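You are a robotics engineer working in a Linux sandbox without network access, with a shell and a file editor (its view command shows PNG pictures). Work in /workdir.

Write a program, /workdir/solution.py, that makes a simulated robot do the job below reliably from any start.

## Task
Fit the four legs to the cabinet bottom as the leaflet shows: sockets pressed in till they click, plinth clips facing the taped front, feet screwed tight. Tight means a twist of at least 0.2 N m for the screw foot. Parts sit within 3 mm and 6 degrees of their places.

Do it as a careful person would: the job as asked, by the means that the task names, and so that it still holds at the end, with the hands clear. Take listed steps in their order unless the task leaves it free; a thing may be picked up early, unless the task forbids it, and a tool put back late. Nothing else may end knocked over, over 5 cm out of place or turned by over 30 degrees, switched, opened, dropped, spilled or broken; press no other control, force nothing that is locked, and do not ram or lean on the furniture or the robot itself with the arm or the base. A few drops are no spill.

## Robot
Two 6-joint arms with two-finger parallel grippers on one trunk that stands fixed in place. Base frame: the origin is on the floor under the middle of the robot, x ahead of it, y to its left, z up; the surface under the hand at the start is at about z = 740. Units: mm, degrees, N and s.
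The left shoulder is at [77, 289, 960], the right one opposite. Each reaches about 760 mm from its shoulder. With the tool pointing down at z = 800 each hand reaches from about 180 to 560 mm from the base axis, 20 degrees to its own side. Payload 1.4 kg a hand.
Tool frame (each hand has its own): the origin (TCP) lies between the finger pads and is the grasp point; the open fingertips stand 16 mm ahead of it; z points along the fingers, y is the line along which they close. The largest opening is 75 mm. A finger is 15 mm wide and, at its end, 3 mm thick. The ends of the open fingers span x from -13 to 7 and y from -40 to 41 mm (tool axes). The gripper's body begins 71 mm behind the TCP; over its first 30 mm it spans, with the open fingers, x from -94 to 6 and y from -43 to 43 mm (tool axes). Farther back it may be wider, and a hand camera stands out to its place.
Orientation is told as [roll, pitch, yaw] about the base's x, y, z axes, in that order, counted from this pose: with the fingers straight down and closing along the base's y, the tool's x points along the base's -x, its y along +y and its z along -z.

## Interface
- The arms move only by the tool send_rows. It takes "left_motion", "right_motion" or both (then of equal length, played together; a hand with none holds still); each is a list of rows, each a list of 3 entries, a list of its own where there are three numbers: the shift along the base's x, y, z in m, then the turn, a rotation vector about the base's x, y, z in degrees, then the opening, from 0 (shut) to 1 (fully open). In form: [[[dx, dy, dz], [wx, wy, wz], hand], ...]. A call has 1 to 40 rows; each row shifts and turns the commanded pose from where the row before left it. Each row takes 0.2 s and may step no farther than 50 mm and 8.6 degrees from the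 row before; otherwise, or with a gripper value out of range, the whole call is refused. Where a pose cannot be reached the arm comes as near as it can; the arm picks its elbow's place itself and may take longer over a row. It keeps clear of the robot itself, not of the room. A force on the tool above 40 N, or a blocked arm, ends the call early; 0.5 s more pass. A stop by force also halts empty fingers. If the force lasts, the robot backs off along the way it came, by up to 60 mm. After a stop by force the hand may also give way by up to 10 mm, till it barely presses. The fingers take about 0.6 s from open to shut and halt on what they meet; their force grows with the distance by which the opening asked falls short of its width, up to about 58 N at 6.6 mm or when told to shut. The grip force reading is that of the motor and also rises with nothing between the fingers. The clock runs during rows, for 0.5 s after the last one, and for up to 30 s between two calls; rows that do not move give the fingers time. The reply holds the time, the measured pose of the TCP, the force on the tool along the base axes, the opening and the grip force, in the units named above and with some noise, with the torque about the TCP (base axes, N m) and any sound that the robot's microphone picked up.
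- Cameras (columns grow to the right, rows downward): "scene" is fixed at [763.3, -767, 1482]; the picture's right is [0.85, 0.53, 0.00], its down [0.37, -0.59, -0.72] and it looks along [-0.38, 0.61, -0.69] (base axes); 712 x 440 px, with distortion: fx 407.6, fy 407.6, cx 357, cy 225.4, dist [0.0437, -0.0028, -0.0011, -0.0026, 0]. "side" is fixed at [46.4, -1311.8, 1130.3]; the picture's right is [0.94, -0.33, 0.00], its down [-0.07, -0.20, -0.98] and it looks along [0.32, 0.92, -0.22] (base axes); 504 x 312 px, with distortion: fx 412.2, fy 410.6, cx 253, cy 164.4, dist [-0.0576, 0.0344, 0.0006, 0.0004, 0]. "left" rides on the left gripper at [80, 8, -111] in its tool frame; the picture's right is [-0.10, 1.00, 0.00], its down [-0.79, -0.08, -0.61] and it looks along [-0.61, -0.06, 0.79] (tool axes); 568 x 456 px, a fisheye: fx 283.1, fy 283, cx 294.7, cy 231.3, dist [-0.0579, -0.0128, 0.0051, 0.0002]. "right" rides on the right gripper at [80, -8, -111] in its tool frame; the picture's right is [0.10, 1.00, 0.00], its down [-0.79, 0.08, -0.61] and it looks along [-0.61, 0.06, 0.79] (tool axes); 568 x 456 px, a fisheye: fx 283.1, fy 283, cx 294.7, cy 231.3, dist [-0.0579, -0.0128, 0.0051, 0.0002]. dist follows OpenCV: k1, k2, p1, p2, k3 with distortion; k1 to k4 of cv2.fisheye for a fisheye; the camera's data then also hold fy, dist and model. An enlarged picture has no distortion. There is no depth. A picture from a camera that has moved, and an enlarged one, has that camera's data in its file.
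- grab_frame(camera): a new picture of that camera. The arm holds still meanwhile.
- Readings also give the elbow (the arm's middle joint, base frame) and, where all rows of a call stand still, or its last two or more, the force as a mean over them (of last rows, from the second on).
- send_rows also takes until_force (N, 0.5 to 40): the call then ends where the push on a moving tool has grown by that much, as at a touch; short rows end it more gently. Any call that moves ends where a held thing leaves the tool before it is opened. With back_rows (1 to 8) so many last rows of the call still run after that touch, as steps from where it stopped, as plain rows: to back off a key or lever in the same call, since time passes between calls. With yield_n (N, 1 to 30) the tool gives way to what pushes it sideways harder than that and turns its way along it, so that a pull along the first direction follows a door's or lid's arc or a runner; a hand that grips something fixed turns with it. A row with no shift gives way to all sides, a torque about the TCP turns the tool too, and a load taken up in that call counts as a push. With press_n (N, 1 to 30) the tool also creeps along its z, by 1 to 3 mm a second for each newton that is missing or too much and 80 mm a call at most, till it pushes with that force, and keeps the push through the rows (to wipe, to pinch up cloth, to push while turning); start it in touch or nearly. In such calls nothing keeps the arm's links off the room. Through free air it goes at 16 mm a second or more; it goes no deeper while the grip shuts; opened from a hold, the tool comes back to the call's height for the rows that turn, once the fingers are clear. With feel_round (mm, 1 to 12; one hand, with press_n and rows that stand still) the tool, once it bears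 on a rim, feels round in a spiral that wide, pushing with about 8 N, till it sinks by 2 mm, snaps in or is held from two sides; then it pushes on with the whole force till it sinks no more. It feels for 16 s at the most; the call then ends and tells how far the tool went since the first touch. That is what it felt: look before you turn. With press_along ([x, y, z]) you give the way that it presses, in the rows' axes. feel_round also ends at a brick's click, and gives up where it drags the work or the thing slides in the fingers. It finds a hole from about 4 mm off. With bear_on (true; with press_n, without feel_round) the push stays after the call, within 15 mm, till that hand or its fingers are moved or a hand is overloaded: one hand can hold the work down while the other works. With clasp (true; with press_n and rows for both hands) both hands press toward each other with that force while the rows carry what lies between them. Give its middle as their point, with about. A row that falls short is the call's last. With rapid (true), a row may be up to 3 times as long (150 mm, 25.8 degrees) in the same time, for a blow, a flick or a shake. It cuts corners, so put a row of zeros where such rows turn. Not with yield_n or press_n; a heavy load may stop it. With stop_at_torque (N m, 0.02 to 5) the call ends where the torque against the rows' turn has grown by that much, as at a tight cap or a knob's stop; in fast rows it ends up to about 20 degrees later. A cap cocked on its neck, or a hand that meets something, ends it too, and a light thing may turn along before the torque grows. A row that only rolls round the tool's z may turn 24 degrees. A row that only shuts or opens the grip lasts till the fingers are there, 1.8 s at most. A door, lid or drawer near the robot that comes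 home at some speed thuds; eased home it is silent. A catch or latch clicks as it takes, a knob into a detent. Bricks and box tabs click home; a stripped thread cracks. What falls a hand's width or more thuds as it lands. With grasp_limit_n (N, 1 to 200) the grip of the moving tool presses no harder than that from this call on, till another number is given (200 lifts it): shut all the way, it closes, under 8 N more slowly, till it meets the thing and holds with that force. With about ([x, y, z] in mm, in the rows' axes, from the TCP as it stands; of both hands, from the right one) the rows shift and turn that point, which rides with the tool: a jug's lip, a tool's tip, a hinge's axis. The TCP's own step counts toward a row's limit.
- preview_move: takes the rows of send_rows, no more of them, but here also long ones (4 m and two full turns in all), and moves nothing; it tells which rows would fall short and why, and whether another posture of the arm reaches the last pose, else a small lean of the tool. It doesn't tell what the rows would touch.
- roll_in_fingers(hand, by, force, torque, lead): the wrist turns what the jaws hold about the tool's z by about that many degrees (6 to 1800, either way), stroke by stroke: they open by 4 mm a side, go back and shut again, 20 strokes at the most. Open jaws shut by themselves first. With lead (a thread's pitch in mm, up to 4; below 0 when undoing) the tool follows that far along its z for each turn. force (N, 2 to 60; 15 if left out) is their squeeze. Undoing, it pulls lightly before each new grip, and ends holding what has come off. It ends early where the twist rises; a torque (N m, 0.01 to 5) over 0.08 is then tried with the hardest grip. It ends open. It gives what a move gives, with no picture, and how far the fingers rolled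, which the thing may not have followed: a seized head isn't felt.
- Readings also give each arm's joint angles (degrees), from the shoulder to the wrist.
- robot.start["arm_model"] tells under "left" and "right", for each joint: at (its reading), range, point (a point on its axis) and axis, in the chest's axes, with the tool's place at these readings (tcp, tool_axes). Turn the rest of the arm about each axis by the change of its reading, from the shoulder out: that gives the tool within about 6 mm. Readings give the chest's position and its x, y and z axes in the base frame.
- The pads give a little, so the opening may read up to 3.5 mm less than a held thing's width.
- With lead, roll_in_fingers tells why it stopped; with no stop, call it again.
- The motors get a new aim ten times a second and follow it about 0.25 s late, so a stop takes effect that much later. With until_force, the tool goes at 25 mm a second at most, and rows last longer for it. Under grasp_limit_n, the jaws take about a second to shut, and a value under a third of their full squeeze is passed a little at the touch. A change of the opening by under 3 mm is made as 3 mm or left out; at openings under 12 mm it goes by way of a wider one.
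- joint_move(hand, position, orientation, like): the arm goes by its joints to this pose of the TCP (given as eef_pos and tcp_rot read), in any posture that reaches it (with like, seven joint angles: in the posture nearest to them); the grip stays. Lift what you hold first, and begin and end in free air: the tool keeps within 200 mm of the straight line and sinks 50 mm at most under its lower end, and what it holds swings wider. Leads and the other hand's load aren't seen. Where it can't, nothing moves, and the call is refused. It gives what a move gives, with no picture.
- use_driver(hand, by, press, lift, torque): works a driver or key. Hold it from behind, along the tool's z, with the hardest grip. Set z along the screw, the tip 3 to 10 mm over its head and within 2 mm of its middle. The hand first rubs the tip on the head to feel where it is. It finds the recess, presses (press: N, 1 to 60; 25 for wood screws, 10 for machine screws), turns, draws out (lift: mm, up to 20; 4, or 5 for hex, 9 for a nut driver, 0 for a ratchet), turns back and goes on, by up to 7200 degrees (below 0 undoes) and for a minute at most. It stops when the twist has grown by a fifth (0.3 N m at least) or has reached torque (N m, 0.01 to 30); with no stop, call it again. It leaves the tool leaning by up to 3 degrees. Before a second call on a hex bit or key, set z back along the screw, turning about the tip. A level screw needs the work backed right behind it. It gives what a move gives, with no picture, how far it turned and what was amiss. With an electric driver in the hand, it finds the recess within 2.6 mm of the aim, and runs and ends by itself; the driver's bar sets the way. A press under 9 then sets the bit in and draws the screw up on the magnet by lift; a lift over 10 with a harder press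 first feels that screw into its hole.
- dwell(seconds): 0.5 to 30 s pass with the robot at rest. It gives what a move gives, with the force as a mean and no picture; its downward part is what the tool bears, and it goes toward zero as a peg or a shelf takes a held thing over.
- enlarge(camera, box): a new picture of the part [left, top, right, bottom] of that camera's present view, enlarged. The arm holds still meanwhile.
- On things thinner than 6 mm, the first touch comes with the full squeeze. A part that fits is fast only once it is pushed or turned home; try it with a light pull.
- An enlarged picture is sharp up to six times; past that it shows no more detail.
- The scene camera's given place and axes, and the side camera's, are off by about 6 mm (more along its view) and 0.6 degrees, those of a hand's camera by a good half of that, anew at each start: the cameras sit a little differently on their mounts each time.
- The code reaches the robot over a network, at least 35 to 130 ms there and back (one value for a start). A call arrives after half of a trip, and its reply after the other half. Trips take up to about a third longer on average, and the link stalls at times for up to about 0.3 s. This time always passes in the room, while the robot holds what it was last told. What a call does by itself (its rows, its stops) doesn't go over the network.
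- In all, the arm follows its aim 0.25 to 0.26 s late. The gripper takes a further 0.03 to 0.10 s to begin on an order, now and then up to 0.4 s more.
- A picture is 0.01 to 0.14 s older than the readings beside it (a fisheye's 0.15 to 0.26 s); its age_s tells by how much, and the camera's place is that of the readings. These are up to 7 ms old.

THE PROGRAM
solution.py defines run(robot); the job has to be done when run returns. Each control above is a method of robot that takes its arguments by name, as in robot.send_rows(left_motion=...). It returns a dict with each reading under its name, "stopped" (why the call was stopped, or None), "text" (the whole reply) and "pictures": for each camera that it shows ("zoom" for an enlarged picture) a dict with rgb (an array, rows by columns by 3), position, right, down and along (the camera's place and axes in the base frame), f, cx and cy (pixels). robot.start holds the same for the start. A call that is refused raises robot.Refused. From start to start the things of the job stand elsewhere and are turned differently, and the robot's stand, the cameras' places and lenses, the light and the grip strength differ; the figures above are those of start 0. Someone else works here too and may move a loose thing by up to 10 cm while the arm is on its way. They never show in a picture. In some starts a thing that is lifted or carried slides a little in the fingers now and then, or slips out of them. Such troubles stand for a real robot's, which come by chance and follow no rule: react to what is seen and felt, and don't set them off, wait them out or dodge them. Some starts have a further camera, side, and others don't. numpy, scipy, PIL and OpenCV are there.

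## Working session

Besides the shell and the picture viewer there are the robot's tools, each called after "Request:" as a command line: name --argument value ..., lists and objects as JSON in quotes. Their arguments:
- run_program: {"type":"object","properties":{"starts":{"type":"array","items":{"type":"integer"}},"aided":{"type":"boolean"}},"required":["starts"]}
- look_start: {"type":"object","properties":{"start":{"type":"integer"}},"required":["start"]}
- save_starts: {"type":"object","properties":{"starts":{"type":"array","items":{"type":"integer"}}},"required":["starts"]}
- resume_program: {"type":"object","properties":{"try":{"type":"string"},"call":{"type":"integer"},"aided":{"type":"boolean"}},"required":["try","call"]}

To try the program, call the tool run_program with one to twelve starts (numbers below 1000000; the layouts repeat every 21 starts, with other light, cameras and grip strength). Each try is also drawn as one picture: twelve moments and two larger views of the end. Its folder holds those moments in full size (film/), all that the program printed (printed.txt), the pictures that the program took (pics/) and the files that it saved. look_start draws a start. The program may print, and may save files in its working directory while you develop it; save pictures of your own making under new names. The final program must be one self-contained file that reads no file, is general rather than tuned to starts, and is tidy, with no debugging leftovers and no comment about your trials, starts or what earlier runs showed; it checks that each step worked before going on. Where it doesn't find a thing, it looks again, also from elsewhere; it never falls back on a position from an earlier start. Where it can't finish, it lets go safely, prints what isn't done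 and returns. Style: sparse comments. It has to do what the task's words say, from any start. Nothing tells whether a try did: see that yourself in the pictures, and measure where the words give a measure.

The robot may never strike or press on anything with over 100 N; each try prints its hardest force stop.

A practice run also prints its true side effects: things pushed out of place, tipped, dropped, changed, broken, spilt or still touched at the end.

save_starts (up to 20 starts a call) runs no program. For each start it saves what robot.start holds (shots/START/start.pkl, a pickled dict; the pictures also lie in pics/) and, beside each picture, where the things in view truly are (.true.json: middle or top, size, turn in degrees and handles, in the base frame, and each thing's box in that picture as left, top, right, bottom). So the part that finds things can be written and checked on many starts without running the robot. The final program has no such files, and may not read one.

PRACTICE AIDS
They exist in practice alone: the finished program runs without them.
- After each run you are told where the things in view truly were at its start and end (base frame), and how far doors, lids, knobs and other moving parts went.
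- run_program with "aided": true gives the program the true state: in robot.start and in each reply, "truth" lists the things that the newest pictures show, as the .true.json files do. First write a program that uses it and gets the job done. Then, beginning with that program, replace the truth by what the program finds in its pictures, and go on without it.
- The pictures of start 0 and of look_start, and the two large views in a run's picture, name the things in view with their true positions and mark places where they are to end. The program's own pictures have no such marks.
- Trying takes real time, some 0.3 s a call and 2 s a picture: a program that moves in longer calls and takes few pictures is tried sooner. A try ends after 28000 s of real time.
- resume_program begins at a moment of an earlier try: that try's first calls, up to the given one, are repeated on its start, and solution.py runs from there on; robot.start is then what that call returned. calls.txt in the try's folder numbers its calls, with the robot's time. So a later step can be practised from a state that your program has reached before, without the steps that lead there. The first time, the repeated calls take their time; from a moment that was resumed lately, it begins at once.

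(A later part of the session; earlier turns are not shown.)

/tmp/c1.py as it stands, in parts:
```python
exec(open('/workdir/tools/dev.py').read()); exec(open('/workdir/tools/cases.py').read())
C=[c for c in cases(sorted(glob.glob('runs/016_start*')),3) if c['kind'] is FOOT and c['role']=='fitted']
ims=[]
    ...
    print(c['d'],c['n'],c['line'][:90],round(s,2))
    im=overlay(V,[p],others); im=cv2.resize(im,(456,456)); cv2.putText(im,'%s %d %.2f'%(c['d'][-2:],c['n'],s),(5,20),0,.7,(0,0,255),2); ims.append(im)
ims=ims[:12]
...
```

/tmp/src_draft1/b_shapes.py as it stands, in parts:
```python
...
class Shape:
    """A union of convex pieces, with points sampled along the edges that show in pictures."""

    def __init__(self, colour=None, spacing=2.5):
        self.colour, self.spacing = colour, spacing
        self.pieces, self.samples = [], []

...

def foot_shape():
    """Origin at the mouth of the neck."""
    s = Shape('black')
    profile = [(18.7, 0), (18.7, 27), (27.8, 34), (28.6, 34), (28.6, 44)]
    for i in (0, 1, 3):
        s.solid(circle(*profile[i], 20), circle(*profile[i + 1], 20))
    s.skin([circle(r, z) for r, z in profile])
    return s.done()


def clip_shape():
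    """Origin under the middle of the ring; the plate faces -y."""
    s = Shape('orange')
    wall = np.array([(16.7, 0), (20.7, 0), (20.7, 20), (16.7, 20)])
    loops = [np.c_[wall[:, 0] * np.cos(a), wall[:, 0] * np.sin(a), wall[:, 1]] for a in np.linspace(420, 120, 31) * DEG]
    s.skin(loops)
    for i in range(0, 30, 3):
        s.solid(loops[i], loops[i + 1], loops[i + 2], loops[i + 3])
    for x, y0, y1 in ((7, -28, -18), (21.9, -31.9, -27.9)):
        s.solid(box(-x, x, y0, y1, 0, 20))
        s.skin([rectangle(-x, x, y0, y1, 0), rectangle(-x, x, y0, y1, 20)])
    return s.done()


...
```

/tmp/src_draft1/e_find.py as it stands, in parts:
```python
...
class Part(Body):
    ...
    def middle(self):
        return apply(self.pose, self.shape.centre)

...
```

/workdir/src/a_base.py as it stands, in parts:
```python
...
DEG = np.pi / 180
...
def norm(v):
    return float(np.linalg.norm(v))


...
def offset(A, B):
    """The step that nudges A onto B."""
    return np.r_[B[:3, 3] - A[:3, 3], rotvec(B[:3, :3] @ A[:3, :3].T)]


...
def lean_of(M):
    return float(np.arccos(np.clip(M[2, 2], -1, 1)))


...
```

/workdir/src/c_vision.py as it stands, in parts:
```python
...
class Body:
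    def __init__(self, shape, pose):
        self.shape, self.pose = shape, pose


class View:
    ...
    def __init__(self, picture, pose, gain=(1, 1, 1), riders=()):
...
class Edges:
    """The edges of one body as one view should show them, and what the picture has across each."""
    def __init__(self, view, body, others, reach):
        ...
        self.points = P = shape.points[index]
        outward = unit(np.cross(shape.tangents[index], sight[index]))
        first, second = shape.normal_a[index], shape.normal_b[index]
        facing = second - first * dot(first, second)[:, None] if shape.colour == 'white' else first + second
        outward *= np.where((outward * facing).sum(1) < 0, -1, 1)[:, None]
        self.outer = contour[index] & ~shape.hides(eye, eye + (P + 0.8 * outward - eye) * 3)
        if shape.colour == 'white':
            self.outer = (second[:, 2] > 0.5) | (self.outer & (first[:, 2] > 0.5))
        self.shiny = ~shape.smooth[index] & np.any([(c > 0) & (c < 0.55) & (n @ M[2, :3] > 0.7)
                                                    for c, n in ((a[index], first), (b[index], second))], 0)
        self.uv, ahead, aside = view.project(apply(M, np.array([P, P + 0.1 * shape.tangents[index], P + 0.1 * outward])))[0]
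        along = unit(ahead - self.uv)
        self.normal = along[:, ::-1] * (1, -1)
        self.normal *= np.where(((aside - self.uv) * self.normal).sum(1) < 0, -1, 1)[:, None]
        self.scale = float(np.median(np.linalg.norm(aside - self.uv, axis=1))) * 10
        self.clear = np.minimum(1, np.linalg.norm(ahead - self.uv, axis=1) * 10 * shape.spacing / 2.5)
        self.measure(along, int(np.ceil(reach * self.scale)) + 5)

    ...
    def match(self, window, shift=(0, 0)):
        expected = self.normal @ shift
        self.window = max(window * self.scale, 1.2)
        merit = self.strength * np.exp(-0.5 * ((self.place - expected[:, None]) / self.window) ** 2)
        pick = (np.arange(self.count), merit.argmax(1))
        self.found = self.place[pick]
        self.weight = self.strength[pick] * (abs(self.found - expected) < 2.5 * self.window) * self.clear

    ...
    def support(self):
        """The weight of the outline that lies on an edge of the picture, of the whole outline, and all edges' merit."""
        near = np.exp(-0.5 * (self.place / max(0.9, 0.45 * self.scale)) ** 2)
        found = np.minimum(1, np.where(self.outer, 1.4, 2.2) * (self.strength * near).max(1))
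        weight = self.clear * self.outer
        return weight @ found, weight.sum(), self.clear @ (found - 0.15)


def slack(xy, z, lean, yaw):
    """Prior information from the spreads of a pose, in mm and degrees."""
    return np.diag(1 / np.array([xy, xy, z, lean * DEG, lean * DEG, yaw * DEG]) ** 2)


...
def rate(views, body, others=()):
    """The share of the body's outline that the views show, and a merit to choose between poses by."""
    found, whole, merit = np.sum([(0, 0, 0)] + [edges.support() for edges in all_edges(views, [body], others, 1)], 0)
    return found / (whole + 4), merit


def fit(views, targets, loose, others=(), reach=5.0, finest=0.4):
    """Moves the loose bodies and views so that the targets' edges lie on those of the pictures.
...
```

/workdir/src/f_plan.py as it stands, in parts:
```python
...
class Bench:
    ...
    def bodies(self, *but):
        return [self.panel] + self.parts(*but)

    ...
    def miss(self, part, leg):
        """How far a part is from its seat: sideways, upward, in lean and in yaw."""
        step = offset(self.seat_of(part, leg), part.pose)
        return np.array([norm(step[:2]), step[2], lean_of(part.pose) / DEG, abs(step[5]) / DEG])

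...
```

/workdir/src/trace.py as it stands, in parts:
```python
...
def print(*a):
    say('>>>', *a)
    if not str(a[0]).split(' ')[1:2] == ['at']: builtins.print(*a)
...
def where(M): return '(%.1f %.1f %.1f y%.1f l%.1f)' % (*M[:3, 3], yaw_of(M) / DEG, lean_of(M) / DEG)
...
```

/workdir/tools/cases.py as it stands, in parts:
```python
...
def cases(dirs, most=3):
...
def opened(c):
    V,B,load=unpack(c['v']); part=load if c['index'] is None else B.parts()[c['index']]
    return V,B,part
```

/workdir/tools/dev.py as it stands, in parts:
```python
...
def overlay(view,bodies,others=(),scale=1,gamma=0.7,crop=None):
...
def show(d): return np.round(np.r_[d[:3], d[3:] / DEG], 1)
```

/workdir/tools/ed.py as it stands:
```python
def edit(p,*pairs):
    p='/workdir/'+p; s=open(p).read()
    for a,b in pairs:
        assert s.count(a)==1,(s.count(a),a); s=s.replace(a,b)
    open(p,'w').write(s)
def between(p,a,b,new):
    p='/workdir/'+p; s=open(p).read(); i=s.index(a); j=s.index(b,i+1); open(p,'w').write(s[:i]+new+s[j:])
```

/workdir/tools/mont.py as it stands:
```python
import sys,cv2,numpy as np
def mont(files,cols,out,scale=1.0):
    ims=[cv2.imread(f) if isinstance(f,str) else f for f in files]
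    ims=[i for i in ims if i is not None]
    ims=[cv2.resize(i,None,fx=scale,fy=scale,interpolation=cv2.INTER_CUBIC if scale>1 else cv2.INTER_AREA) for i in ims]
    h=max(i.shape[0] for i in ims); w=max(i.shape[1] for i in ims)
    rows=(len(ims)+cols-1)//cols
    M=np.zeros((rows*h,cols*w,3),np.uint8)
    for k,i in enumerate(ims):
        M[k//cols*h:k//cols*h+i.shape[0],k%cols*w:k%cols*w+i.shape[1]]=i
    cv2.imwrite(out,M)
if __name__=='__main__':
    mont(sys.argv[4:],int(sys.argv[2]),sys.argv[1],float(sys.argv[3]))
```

View /workdir/v/c1.png

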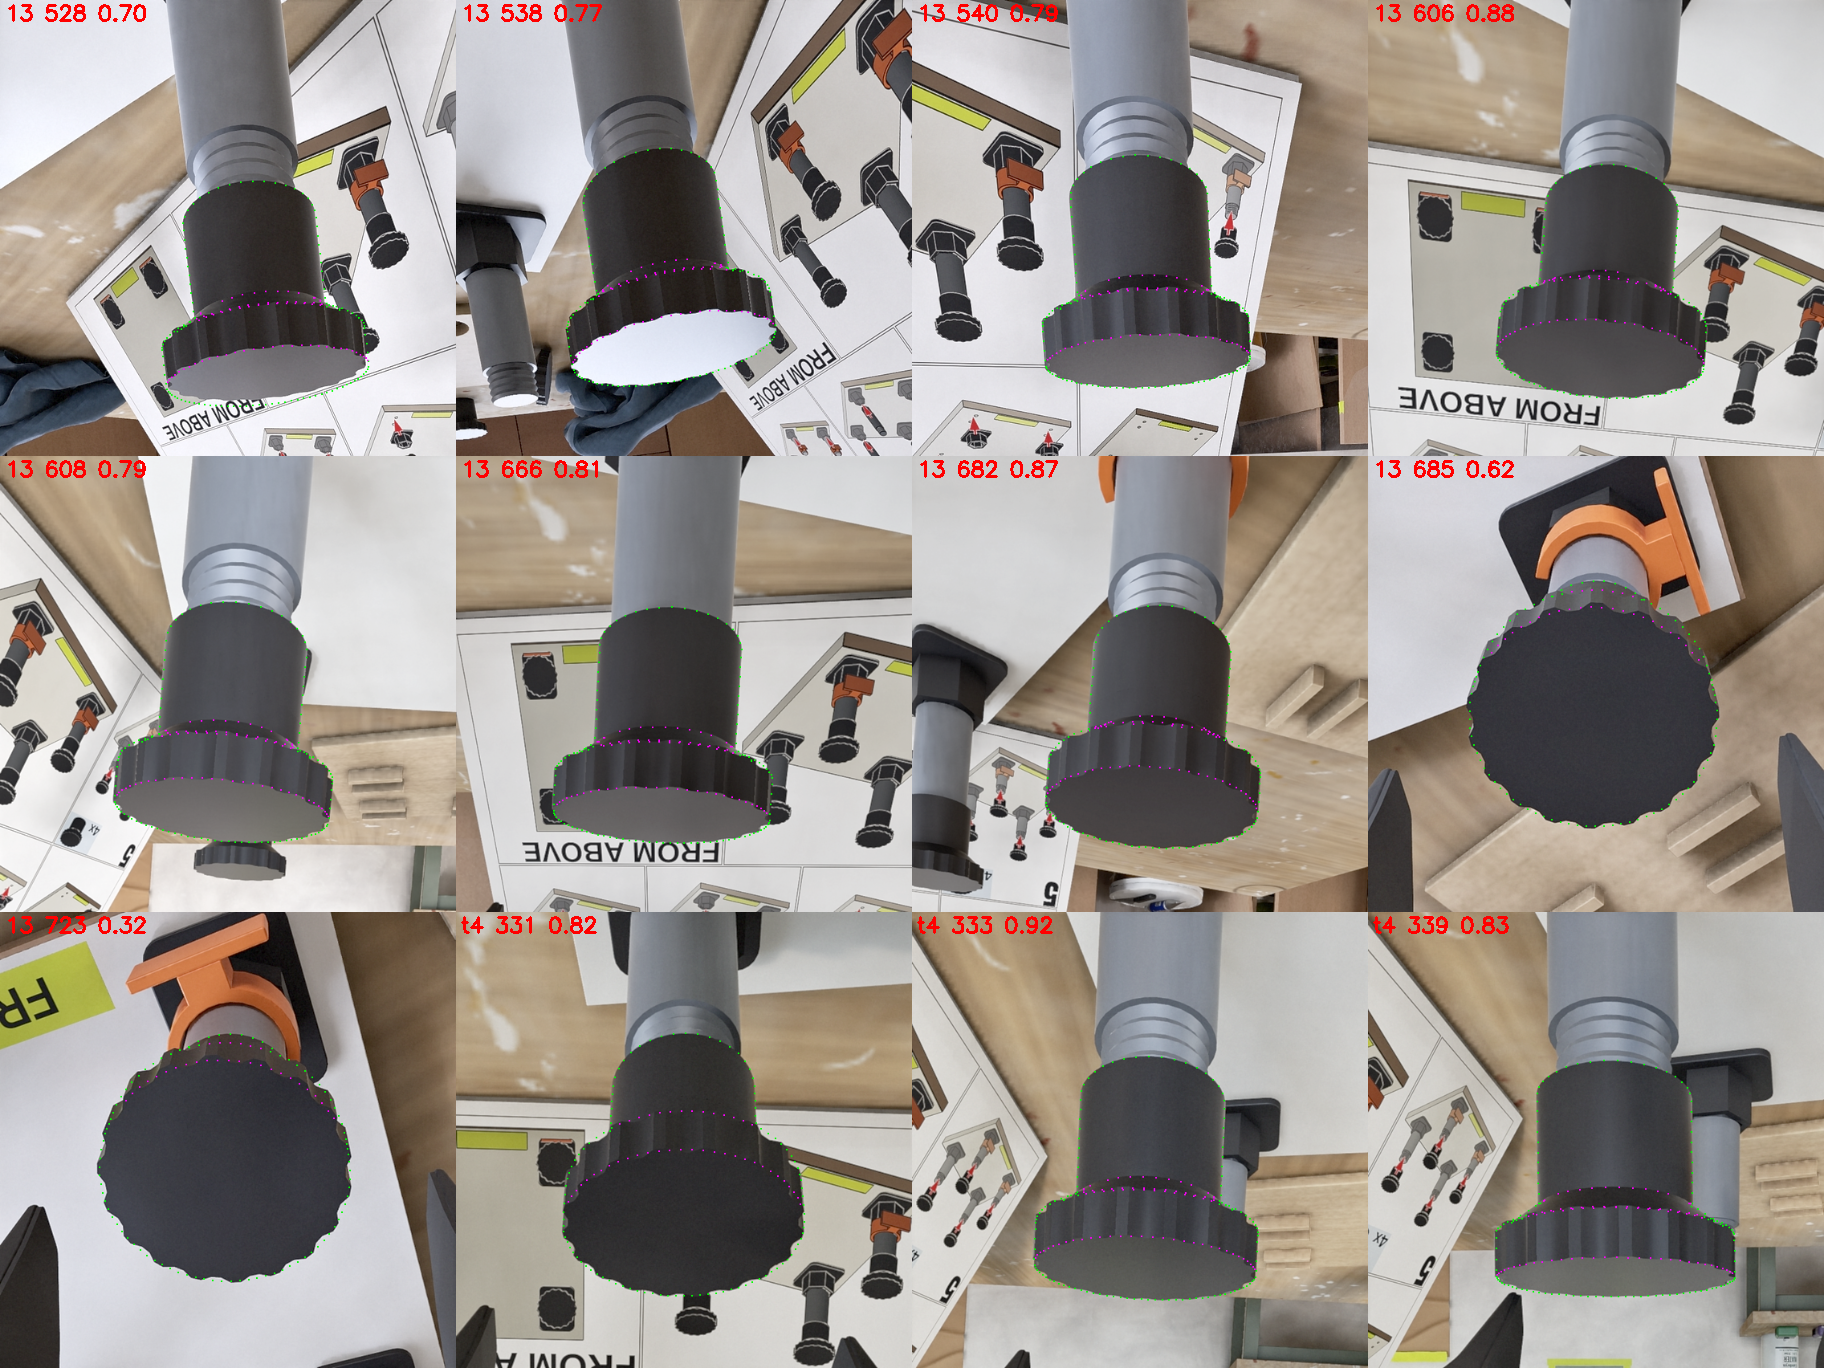

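```bash
cd /workdir; python3 - <<'EOF'
exec(open('tools/ed.py').read())
edit('src/b_shapes.py',
("""    def __init__(self, colour=None, spacing=2.5):
        self.colour, self.spacing = colour, spacing
""","""    def __init__(self, colour=None, spacing=2.5, tolerance=0.45):
        self.colour, self.spacing, self.tolerance = colour, spacing, tolerance
"""),
('''    """Origin at the mouth of the neck."""
    s = Shape('black')
    profile = [(18.7, 0), (18.7, 27), (27.8, 34), (28.6, 34), (28.6, 44)]
''','''    """Origin at the mouth of the neck; the fluted rim is taken as round."""
    s = Shape('black', tolerance=0.75)
    profile = [(18.7, 0), (18.7, 27), (27.6, 34), (28.2, 34), (28.2, 44)]
'''))
edit('src/c_vision.py',("max(0.9, 0.45 * self.scale)","max(0.9, self.body.shape.tolerance * self.scale)"))
EOF
python3 /tmp/c1.py
cat > /tmp/c2.py <<'EOF'
exec(open('/workdir/tools/dev.py').read()); exec(open('/workdir/tools/cases.py').read())
C=[c for c in cases(sorted(glob.glob('runs/016_start*')),3) if c['kind'] is SOCKET and c['role']=='fitted']
ims=[]
for c in C:
    V,B,p=opened(c); others=B.bodies(p); leg=[l for (k,l),q in B.fitted.items() if q is p][0]
    fit([V],[p],{p:slack(2,4,1.5,4)},others,7); s=rate([V],p,others)[0]
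    print(c['d'][-2:],c['line'][:100],'|',round(s,2),B.miss(p,leg))
    im=overlay(V,[p],others); im=cv2.resize(im,(456,456)); cv2.putText(im,'%s %d %.2f'%(c['d'][-2:],c['n'],s),(5,20),0,.7,(0,0,255),2); ims.append((s,im))
ims=[im for s,im in sorted(ims,key=lambda x:x[0])[:8]]
while len(ims)%4: ims.append(0*ims[0])
cv2.imwrite('v/c1.png',np.vstack([np.hstack(ims[i:i+4]) for i in range(0,len(ims),4)]))
EOF
python3 /tmp/c2.py
```

```text
runs/016_start13 528 528  872  fitted [ 1.4  4.2 20.  -0.4  0.8  0.1] 0.70 TRUE d[ 6.1  5.3 -3. ] y-75.0 t2 0.81
runs/016_start13 538 538  886  fitted [-1.5  4.5 17.7  0.6 -0.7  0.6] 0.77 TRUE d[ 3.5  6.4 -1.7] y-115.0 t1 0.84
runs/016_start13 540 540  890  fitted [-3.4  2.5 16.2  0.8 -0.4 -5.2] 0.79 TRUE d[ 5.3  8.5 -0.2] y-115.0 t1 0.83
runs/016_start13 606 606 1084  fitted [ 0.9  2.5 17.7  0.5  1.   2.3] 0.88 TRUE d[-5.7 11.4 -0.7] y-68.0 t1 0.94
runs/016_start13 608 608 1088  fitted [ 1.2  1.  17.3  0.2  0.9 -4.9] 0.79 TRUE d[-5.9 12.8 -0.3] y-68.0 t1 0.85
runs/016_start13 666 666 1262  fitted [-1.5  0.1  1.8  1.9 -0.3 -5.6] 0.81 TRUE d[-6.6 11.3 -0.8] y-28.0 t2 0.89
runs/016_start13 682 682 1289  fitted [-3.4  2.4 16.3  0.4  0.   1.4] 0.87 TRUE d[ 9.8 21.3 -0.3] y-70.0 t0 0.92
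runs/016_start13 685 685 1298  fitted [-1.8  3.1 15.8 -0.6  0.6  0.5] 0.62 TRUE d[ 8.  20.2  0.2] y-70.0 t0 0.79
runs/016_start13 723 723 1447  fitted [-1.8  3.1 -0.   0.   0.   2.1] 0.19 TRUE d[ 7.3 19.5  0. ] y-30.0 t0 0.43
runs/016_start4 331 331  617  fitted [-3.7  0.8 17.8  0.6 -0.7  0.3] 0.82 TRUE d[ 2.9  7.3 -1.8] y-47.0 t1 0.89
runs/016_start4 333 333  621  fitted [-3.  -0.5 17.2  0.3 -1.1  1.2] 0.92 TRUE d[ 2.4  8.5 -1.2] y-47.0 t1 0.96
runs/016_start4 339 339  630  fitted [-2.7 -0.2 17.3  0.1 -1.   0.5] 0.83 TRUE d[ 3.   9.1 -1.3] y-45.0 t1 0.86
t0 91  178  fitted [ 0.4 -0.5  1.5 -0.3 -0.6  0. ] 0.95 TRUE d[ -8.  -14.1  -1. ] y-5.0 t0 | 0.95 [0.62 1.55 0.69 0.02]
t0 107  208  fitted [-0.2 -0.3  5.5 -0.6 -1.4  0.1] 0.95 TRUE d[  4.4 -15.3  -1. ] y175.0 t1 | 0.95 [0.38 5.48 1.54 0.09]
t0 118  230  fitted [-0.   0.7  1.6 -0.5 -0.9  0.2] 0.95 TRUE d[  5.1 -16.4  -1.1] y175.0 t1 | 0.95 [0.72 1.63 1.02 0.22]
t0 144  279  fitted [ 1.2 -1.4  1.9 -0.2  0.1 -0.1] 0.80 TRUE d[ -8.8 -22.6  -1.4] y175.0 t0 | 0.8 [1.9  1.88 0.22 0.06]
t0 171  321  fitted [ 0.4 -0.5 -1.7  6.3  0.7 -1.1] 0.65 TRUE d[  2.7 -24.6   2.3] y175.0 t0 | 0.65 [ 0.63 -1.7   6.35  1.15]
t0 185  349  fitted [-0.3 -0.   1.4  0.1  0.2 -0.1] 0.80 TRUE d[  4.5 -26.   -0.9] y175.0 t0 | 0.8 [0.29 1.43 0.24 0.06]
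13 88  176  fitted [ 0.2  1.8  5.8 -0.9 -0.5 -0.1] 0.95 TRUE d[ 4.1  7.6 -1.3] y-104.0 t1 | 0.95 [1.77 5.83 1.01 0.1 ]
13 97  188  fitted [ 0.4  1.5  5.4 -1.1 -0.5 -0.2] 0.95 TRUE d[ 3.9  7.9 -0.9] y-104.0 t1 | 0.95 [1.53 5.36 1.21 0.16]
13 107  202  fitted [ 1.   1.5  5.2 -0.4  0.1 -0.1] 0.95 TRUE d[ 3.2  8.  -0.7] y-104.0 t1 | 0.95 [1.8  5.25 0.38 0.14]
13 285  462  fitted [1.6 2.5 5.  1.3 0.2 0.1] 0.94 TRUE d[-8.1 10.8 -0.5] y-104.0 t1 | 0.94 [2.96 5.01 1.34 0.14]
13 296  487  fitted [1.3 2.5 5.4 1.5 0.3 0.3] 0.93 TRUE d[-6.7 10.7 -0.9] y-104.0 t1 | 0.93 [2.84 5.42 1.53 0.31]
13 305  500  fitted [1.7 2.7 2.9 0.9 0.8 0.5] 0.92 TRUE d[-7.2 11.5 -1.4] y-104.0 t1 | 0.92 [3.16 2.85 1.2  0.45]
13 329  538  fitted [ 1.7  2.3  1.  -0.  -0.1  0.3] 0.82 TRUE d[ 5.4 20.7 -0.5] y-104.0 t0 | 0.82 [2.85 0.99 0.14 0.34]
13 354  585  fitted [ 2.4  0.3  1.2 -0.2 -0.9  0.3] 0.96 TRUE d[-5.4 24.4 -0.7] y76.0 t1 | 0.96 [2.37 1.22 0.94 0.33]
17 107  238  fitted [-0.   0.3  6.  -0.9  0.6  0.1] 0.95 TRUE d[-3.1 -1.7 -1.5] y-93.0 t1 | 0.95 [0.29 5.96 1.1  0.13]
17 117  253  fitted [ 0.2 -0.   4.5 -0.9  0.2 -0. ] 0.93 TRUE d[-3.3 -2.4 -2. ] y-93.0 t1 | 0.93 [0.2  4.47 0.88 0.01]
17 125  264  fitted [ 1.   0.5  1.9 -0.2  0.4  0.1] 0.94 TRUE d[-3.2 -2.8 -1.4] y-93.0 t1 | 0.94 [1.13 1.9  0.41 0.12]
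17 164  339  fitted [0.2 0.4 2.  0.2 0.5 0.2] 0.96 TRUE d[-6.  -1.7 -1.5] y-93.0 t1 | 0.96 [0.42 1.99 0.55 0.23]
17 185  378  fitted [ 1.1  0.3  1.3  0.2 -0.8 -0. ] 0.64 TRUE d[-3.1  2.2 -0.8] y-93.0 t1 | 0.64 [1.11 1.33 0.82 0.02]
19 90  172  fitted [ 0.3 -0.6  6.2  0.4 -1.   0.1] 0.96 TRUE d[-6.9 -8.7 -1.7] y-178.0 t1 | 0.96 [0.63 6.17 1.04 0.06]
19 101  194  fitted [ 0.8  0.7  1.2  0.4 -0.7  0.1] 0.96 TRUE d[ -7.5 -10.   -0.7] y-178.0 t1 | 0.96 [1.03 1.17 0.81 0.14]
19 127  242  fitted [ 2.6 -2.8  1.3 -0.4 -0.2 -0.5] 0.96 TRUE d[-1.3 -7.1 -0.8] y-179.0 t0 | 0.96 [3.87 1.35 0.49 0.47]
19 148  276  fitted [ 1.3 -1.2  1.2 -0.1 -0.3 -0.4] 0.96 TRUE d[-8.5 -1.6 -0.7] y-178.0 t0 | 0.96 [1.8  1.18 0.32 0.39]
19 168  309  fitted [ 3.1 -1.4  1.2  0.4 -0.2 -0.3] 0.96 TRUE d[-2.2 -1.9 -0.7] y-178.0 t0 | 0.96 [3.41 1.2  0.44 0.31]
t4 90  188  fitted [-0.3  0.2  4.5 -0.5 -1.7 -0. ] 0.86 TRUE d[ 2.6  8.2 -1. ] y-82.0 t2 | 0.86 [0.38 4.54 1.74 0.03]
t4 100  210  fitted [-0.7  1.7  2.6  0.1 -1.5  0.1] 0.96 TRUE d[ 3.   5.9 -1.1] y-81.0 t1 | 0.96 [1.82 2.56 1.54 0.11]
t4 130  261  fitted [ 0.  -0.8  1.9  0.8  0.   0. ] 0.95 TRUE d[ 7.   9.2 -1.4] y-81.0 t1 | 0.95 [0.76 1.86 0.8  0.03]
t4 147  298  fitted [ 0.7 -0.6  1.6  1.4 -0.2  0.2] 0.93 TRUE d[ 1.2 13.5 -1.1] y99.0 t1 | 0.93 [0.96 1.56 1.39 0.17]
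t4 175  348  fitted [ 0.5 -1.5  0.8 -1.9 -2.  -2. ] 0.67 TRUE d[ 6.7 14.7 -0.3] y-81.0 t1 | 0.67 [1.6  0.8  2.8  1.95]
t7 104  228  fitted [ 0.6  1.1  5.1  0.3 -0.5  0.3] 0.93 TRUE d[-4.7  9.1 -0.6] y93.0 t1 | 0.93 [1.22 5.09 0.6  0.28]
t7 121  260  fitted [1.1 1.1 5.4 0.2 0.2 0.4] 0.92 TRUE d[-5.3  9.1 -0.9] y93.0 t0 | 0.92 [1.5  5.44 0.32 0.37]
t7 131  276  fitted [1.6 1.1 4.2 0.1 0.5 0.4] 0.92 TRUE d[-5.8  9.1 -1.7] y93.0 t1 | 0.92 [1.9  4.24 0.55 0.43]
t7 160  326  fitted [ 1.1  1.2  6.8 -0.5  0.   0.3] 0.95 TRUE d[-7.7  9.  -2.3] y-87.0 t1 | 0.95 [1.63 6.78 0.47 0.27]
t7 169  340  fitted [ 1.7  1.6  6.5 -0.5  0.5  0.2] 0.95 TRUE d[-7.4  7.6 -2. ] y-87.0 t1 | 0.95 [2.34 6.53 0.7  0.21]
t7 178  353  fitted [ 2.5  1.2  6.  -1.6  0.7  0.2] 0.95 TRUE d[-8.2  7.9 -1.5] y-87.0 t2 | 0.95 [2.74 6.05 1.78 0.21]
t7 339  608  fitted [ 1.3  0.5  3.9 -0.1  4.9  0. ] 0.65 TRUE d[-8.   8.4 -0.3] y-89.0 t5 | 0.65 [1.43 3.87 4.91 0.03]
t7 349  623  fitted [ 1.8 -0.1  4.5 -0.2  4.6 -0. ] 0.67 TRUE d[-8.4  9.  -1. ] y-89.0 t5 | 0.67 [1.76 4.53 4.6  0.03]
t7 359  638  fitted [ 2.5 -0.3  4.9 -0.2  4.8 -0.1] 0.67 TRUE d[-8.2  8.2 -1.4] y-89.0 t5 | 0.67 [2.49 4.88 4.83 0.06]
```

View /workdir/v/c1.png

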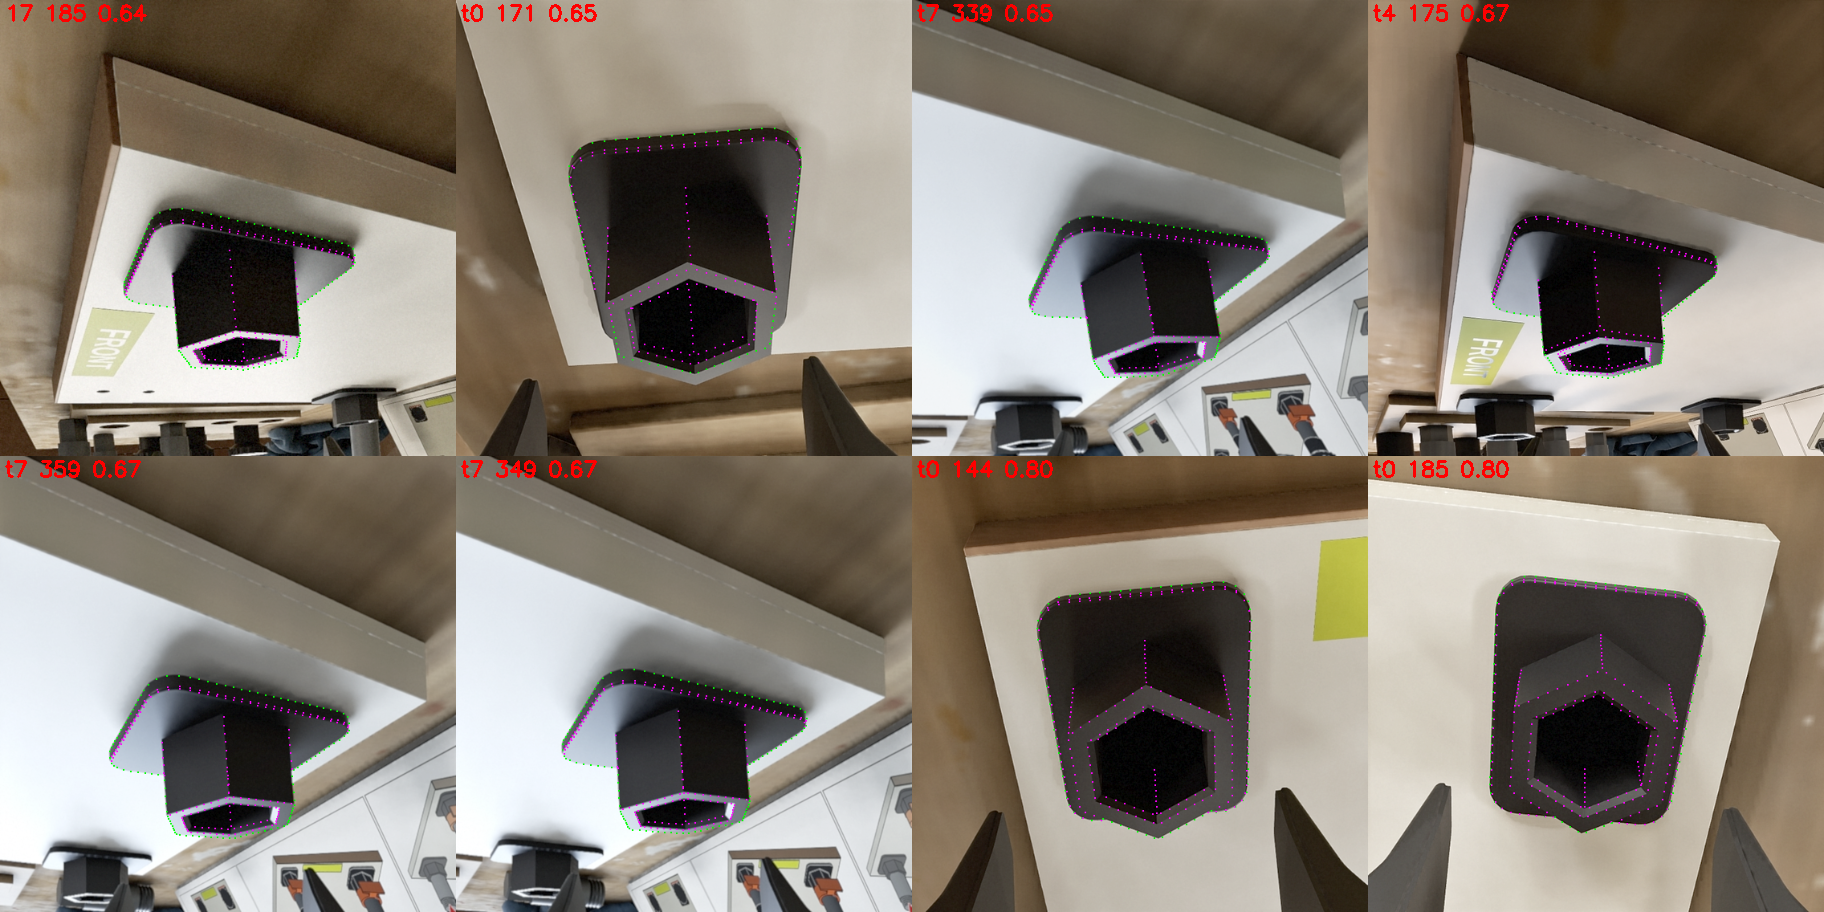

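```bash
cd /workdir; python3 /tmp/b1.py > /tmp/b1_before.txt; cp src/c_vision.py /tmp/c_prev.py; python3 - <<'EOF'
exec(open('tools/ed.py').read())
edit('src/c_vision.py',
("""        self.shiny = ~shape.smooth[index] & np.any([(c > 0) & (c < 0.55) & (n @ M[2, :3] > 0.7)
                                                    for c, n in ((a[index], first), (b[index], second))], 0)
""","""        # Faces that are seen at a slant mirror the light, those that face upward most of all.
        glancing = (0.55, 0) if view.model else (0.85, 0.45)
        self.shiny = ~shape.smooth[index] & np.any([(c > 0) & (c < np.where(n @ M[2, :3] > 0.7, *glancing))
                                                    for c, n in ((a[index], first), (b[index], second))], 0)
"""))
EOF
python3 /tmp/b1.py > /tmp/b1_after.txt; cat /tmp/b1_before.txt; echo; cat /tmp/b1_after.txt; python3 /tmp/c2.py | grep -E "t0 1[4-9]|17 185|t4 175"; python3 /tmp/c1.py | grep -E " 723 | 685 "
```

```text
clip    fitted 4 med 0.86 0.84(13:510) 0.85(4:283) 0.87(13:474) 0.89(4:307) | neg 11 [0.16 0.16 0.14 0.14] 0.11
clip    load   6 med 0.93 0.90(4:268) 0.91(4:292) 0.92(13:457) 0.93(13:453) 0.93(13:495) | neg 0 [] []
clip    loose  5 med 0.89 0.12(13:476) 0.88(4:285) 0.89(4:260) 0.91(13:445) 0.91(13:488) | neg 15 [0.88 0.22 0.21 0.21] 0.13
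foot    fitted 8 med 0.88 0.79(13:685) 0.82(13:528) 0.84(13:538) 0.86(13:608) 0.89(4:331) | neg 21 [0.6  0.42 0.42 0.39] 0.26
foot    load   8 med 0.78 0.52(4:446) 0.63(4:414) 0.76(4:444) 0.77(13:593) 0.79(13:518) | neg 0 [] []
foot    loose  13 med 0.82 0.20(4:422) 0.49(4:453) 0.67(4:510) 0.74(4:469) 0.77(4:408) | neg 36 [0.36 0.34 0.34 0.31] 0.21
socket  fitted 32 med 0.95 0.64(17:185) 0.65(7:339) 0.67(0:171) 0.67(4:175) 0.67(7:349) | neg 94 [0.71 0.59 0.43 0.42] 0.14
socket  load   23 med 0.85 0.69(17:173) 0.71(4:81) 0.73(0:100) 0.73(17:134) 0.77(0:128) | neg 0 [] []
socket  loose  41 med 0.92 0.65(7:316) 0.69(7:296) 0.71(17:142) 0.81(0:174) 0.81(17:167) | neg 117 [0.6  0.51 0.48 0.47] 0.17
socket  seat   9 med 0.93 0.89(19:178) 0.91(13:386) 0.92(13:408) 0.93(13:364) 0.93(4:244) | neg 27 [0.47 0.31 0.27 0.26] 0.13
tube    fitted 9 med 0.84 0.79(13:442) 0.81(13:376) 0.81(4:210) 0.81(4:257) 0.84(13:400) | neg 26 [0.52 0.44 0.37 0.33] 0.18
tube    load   9 med 0.72 0.59(4:244) 0.63(13:432) 0.68(4:203) 0.70(13:408) 0.72(13:364) | neg 0 [] []
tube    loose  16 med 0.76 0.64(0:188) 0.64(19:263) 0.65(19:193) 0.65(19:221) 0.66(19:207) | neg 47 [0.33 0.31 0.31 0.3 ] 0.16
tube    seat   9 med 0.80 0.74(13:453) 0.75(13:457) 0.78(13:495) 0.78(13:518) 0.80(4:292) | neg 27 [0.44 0.41 0.4  0.39] 0.19

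clip    fitted 4 med 0.86 0.84(13:510) 0.85(4:283) 0.87(13:474) 0.89(4:307) | neg 11 [0.16 0.16 0.14 0.14] 0.11
clip    load   6 med 0.93 0.90(4:268) 0.91(4:292) 0.92(13:457) 0.93(13:453) 0.93(13:495) | neg 0 [] []
clip    loose  5 med 0.89 0.12(13:476) 0.88(4:285) 0.89(4:260) 0.91(13:445) 0.91(13:488) | neg 15 [0.88 0.22 0.21 0.21] 0.13
foot    fitted 8 med 0.89 0.81(13:685) 0.83(13:528) 0.83(13:538) 0.86(13:608) 0.91(4:331) | neg 22 [0.61 0.46 0.42 0.41] 0.29
foot    load   8 med 0.80 0.54(4:446) 0.66(4:414) 0.76(4:444) 0.79(13:518) 0.80(13:593) | neg 0 [] []
foot    loose  13 med 0.84 0.21(4:422) 0.56(4:453) 0.77(4:504) 0.79(4:469) 0.82(4:408) | neg 37 [0.36 0.33 0.32 0.31] 0.24
socket  fitted 32 med 0.95 0.68(17:185) 0.72(7:339) 0.72(7:349) 0.79(0:171) 0.81(4:175) | neg 93 [0.71 0.6  0.48 0.47] 0.18
socket  load   23 med 0.85 0.67(17:134) 0.69(17:173) 0.71(4:81) 0.73(0:100) 0.77(0:128) | neg 0 [] []
socket  loose  41 med 0.93 0.72(7:316) 0.74(7:296) 0.75(17:142) 0.82(17:167) 0.84(4:149) | neg 118 [0.51 0.49 0.47 0.46] 0.18
socket  seat   9 med 0.94 0.92(13:386) 0.92(13:408) 0.93(4:244) 0.94(13:364) 0.94(4:220) | neg 27 [0.45 0.43 0.3  0.27] 0.15
tube    fitted 9 med 0.84 0.79(13:442) 0.81(13:376) 0.81(4:210) 0.81(4:257) 0.84(13:400) | neg 26 [0.52 0.44 0.37 0.33] 0.18
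tube    load   9 med 0.72 0.59(4:244) 0.63(13:432) 0.68(4:203) 0.70(13:408) 0.72(13:364) | neg 0 [] []
tube    loose  16 med 0.76 0.64(0:188) 0.64(19:263) 0.65(19:193) 0.65(19:221) 0.66(19:207) | neg 47 [0.33 0.31 0.31 0.3 ] 0.16
tube    seat   9 med 0.80 0.74(13:453) 0.75(13:457) 0.78(13:495) 0.78(13:518) 0.80(4:292) | neg 27 [0.44 0.41 0.4  0.39] 0.19
t0 144  279  fitted [ 1.2 -1.4  1.9 -0.2  0.1 -0.1] 0.80 TRUE d[ -8.8 -22.6  -1.4] y175.0 t0 | 0.89 [1.88 1.89 0.2  0.09]
t0 171  321  fitted [ 0.4 -0.5 -1.7  6.3  0.7 -1.1] 0.65 TRUE d[  2.7 -24.6   2.3] y175.0 t0 | 0.79 [1.55 1.17 0.24 0.03]
t0 185  349  fitted [-0.3 -0.   1.4  0.1  0.2 -0.1] 0.80 TRUE d[  4.5 -26.   -0.9] y175.0 t0 | 0.92 [0.27 1.56 0.17 0.08]
17 185  378  fitted [ 1.1  0.3  1.3  0.2 -0.8 -0. ] 0.64 TRUE d[-3.1  2.2 -0.8] y-93.0 t1 | 0.68 [1.11 1.32 0.83 0.03]
t4 175  348  fitted [ 0.5 -1.5  0.8 -1.9 -2.  -2. ] 0.67 TRUE d[ 6.7 14.7 -0.3] y-81.0 t1 | 0.81 [1.23 1.35 0.59 0.23]
runs/016_start13 685 685 1298  fitted [-1.8  3.1 15.8 -0.6  0.6  0.5] 0.62 TRUE d[ 8.  20.2  0.2] y-70.0 t0 0.82
runs/016_start13 723 723 1447  fitted [-1.8  3.1 -0.   0.   0.   2.1] 0.19 TRUE d[ 7.3 19.5  0. ] y-30.0 t0 0.61
```

```bash
cd /workdir; cat > /tmp/c3.py <<'EOF'
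exec(open('/workdir/tools/dev.py').read()); exec(open('/workdir/tools/cases.py').read())
C=[c for c in cases(['runs/016_start13'],3) if c['n']==723]
c=C[0]; ims=[]
for finest in (0.4,0.8,1.2):
    V,B,p=opened(c); others=B.bodies(p); s0=p.pose
    fit([V],[p],{p:slack(2,4,1.5,4)},others,7,finest); s=rate([V],p,others)[0]; print(finest,s,show(offset(s0,p.pose)))
    e=Edges(V,p,others,1); near=np.exp(-0.5*(e.place/(0.75*e.scale))**2); print(e.scale, np.round((e.strength*near).max(1)[e.outer],1))
    ims.append(overlay(V,[p],others))
cv2.imwrite('v/c1.png',np.hstack(ims[:2]))
EOF
python3 /tmp/c3.py
```

```text
0.4 0.6068781123838913 [-0.9 -0.7  3.4 -0.2 -0.7  1.4]
5.748224943694784 [0.6 0.6 0.6 0.6 0.6 0.6 0.6 0.6 0.6 0.1 0.1 0.2 0.8 0.5 0.6 0.6 0.6 0.6 0.2 0.1 0.5 0.3 0.4 0.4 0.6 0.4 0.3 0.4 0.5 0.5 0.4 0.6 0.6 0.1 0.1 0.5 0.6 0.6 0.4 0.3 0.1 0.1 0.1 0.1 0.7 0.4 0.7 0.7 0.8
 0.5 0.5 0.9 0.8 0.7 0.4 0.8 0.8 0.8 0.4 0.6 0.8 0.9 0.3 0.1 0.8 0.8 0.4 0.3 0.1 0.1 0.1 0.1 0.1 0.1 0.1 0.1 0.6 0.3 0.3 0.5 0.5 0.5 0.3 0.6 0.5 0.6 0.4 0.5 0.5 0.6 0.5 0.4 0.7 0.7]
0.8 0.6237116225400339 [-0.7 -0.8  2.6  0.1 -0.7  0.8]
5.723258879567494 [0.6 0.6 0.6 0.6 0.6 0.6 0.6 0.6 0.6 0.1 0.1 0.3 0.8 0.6 0.8 0.6 0.5 0.5 0.3 0.2 0.5 0.4 0.5 0.4 0.5 0.4 0.3 0.5 0.6 0.5 0.6 0.6 0.2 0.1 0.5 0.6 0.6 0.5 0.3 0.1 0.1 0.1 0.1 0.6 0.5 0.7 0.7 0.6 0.7
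 0.6 0.8 0.7 0.8 0.5 0.8 0.7 0.5 0.5 0.6 0.6 0.7 0.5 0.1 0.9 0.7 0.4 0.3 0.2 0.1 0.1 0.1 0.1 0.1 0.1 0.1 0.5 0.4 0.4 0.6 0.5 0.6 0.4 0.6 0.5 0.6 0.5 0.5 0.5 0.5 0.6 0.5 0.7 0.6]
1.2 0.6489610972624876 [-0.7 -0.9  2.3  0.1 -0.4 -0.1]
5.657491559169683 [0.5 0.6 0.6 0.6 0.6 0.6 0.6 0.6 0.6 0.6 0.1 0.2 0.4 0.8 0.5 0.7 0.6 0.5 0.5 0.5 0.3 0.5 0.4 0.5 0.4 0.5 0.4 0.4 0.6 0.4 0.6 0.5 0.4 0.2 0.5 0.5 0.6 0.5 0.3 0.5 0.5 0.1 0.4 0.4 0.3 0.6 0.5 0.5 0.7
 0.6 0.7 0.6 0.9 0.7 0.9 0.6 0.7 0.7 0.7 0.6 0.5 0.8 0.7 0.2 0.3 0.8 0.7 0.2 0.1 0.1 0.1 0.1 0.1 0.1 0.5 0.5 0.5 0.4 0.6 0.5 0.6 0.4 0.5 0.5 0.5 0.5 0.5 0.6 0.5 0.6 0.5 0.6 0.5]
```

View /workdir/v/c1.png

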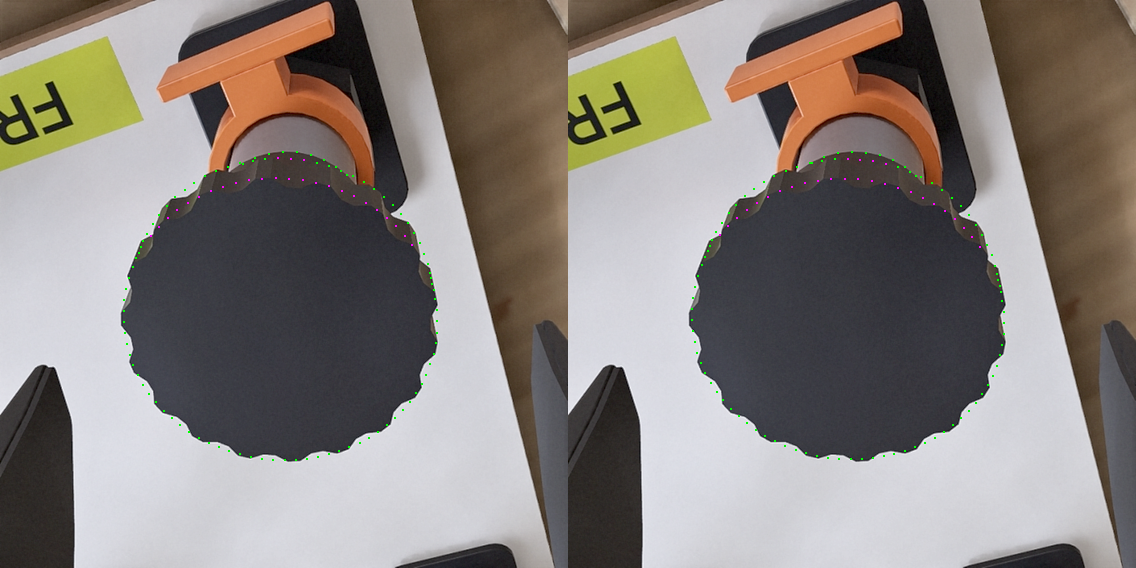

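```bash
cd /workdir; python3 - <<'EOF'
exec(open('tools/ed.py').read())
edit('src/b_shapes.py',
("""spacing=2.5, tolerance=0.45):
        self.colour, self.spacing, self.tolerance = colour, spacing, tolerance
""","""spacing=2.5, roughness=0.0):
        self.colour, self.spacing, self.roughness = colour, spacing, roughness
"""),("tolerance=0.75","roughness=0.35"))
edit('src/c_vision.py',("self.body.shape.tolerance * self.scale","(0.45 + self.body.shape.roughness) * self.scale"),
("self.window = max(window * self.scale, 1.2)","self.window = max((window + self.body.shape.roughness) * self.scale, 1.2)"))
EOF
cat > /tmp/c4.py <<'EOF'
exec(open('/workdir/tools/dev.py').read()); exec(open('/workdir/tools/cases.py').read())
import re
C=[c for c in cases(sorted(glob.glob('runs/016_start*')),3) if c['kind'] is FOOT and c['role']=='fitted']
src=open('src/b_shapes.py').read(); body=src[src.index('def foot_shape'):src.index('def clip_shape')]
for r in (28.5,28.2,27.9,27.6):
    exec(body.replace('28.2',str(r)).replace('27.6',str(r-.5))); FOOT.shape=foot_shape(); out=[]
    for c in C:
        V,B,p=opened(c); others=B.bodies(p)
        fit([V],[p],{p:slack(2,4,1.5,4)},others,7); s=rate([V],p,others)[0]
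        t=min([t for t in c['truth'] if 'foot' in t['name']],key=lambda t:norm(np.array(t['centre'])-p.middle()))
        out.append((s,p.middle()[2]-t['centre'][2],lean_of(p.pose)/DEG))
    print(r); print(np.array(out).T)
EOF
python3 /tmp/c4.py
```

```text
28.5
[[0.81 0.84 0.84 0.94 0.86 0.89 0.93 0.83 0.64 0.91 0.96 0.87]
 [2.58 1.67 0.18 0.77 0.32 0.81 0.33 0.34 1.38 1.76 1.23 1.34]
 [0.82 0.97 0.95 1.06 0.96 1.93 0.26 0.83 0.48 0.81 1.11 0.98]]
28.2
[[0.82 0.84 0.84 0.95 0.86 0.9  0.93 0.83 0.63 0.91 0.96 0.87]
 [2.39 1.77 0.26 0.92 0.39 0.91 0.52 1.6  2.67 2.31 1.34 1.39]
 [0.88 0.92 1.17 0.83 0.92 2.08 0.41 0.67 0.71 1.34 1.17 1.05]]
27.9
[[0.81 0.83 0.83 0.94 0.86 0.89 0.93 0.83 0.64 0.9  0.95 0.85]
 [2.95 1.81 0.35 1.04 0.42 1.   0.66 2.91 3.67 2.55 1.4  1.41]
 [0.71 1.02 1.39 0.6  1.02 2.23 0.59 0.7  0.93 1.51 1.25 1.13]]
27.6
[[0.81 0.8  0.72 0.85 0.8  0.81 0.83 0.82 0.55 0.84 0.84 0.71]
 [4.18 2.04 0.44 1.58 0.93 1.03 1.06 6.21 6.09 3.88 1.59 1.37]
 [1.7  1.37 1.87 0.61 1.63 2.4  1.41 1.23 1.59 2.95 1.85 1.27]]
```

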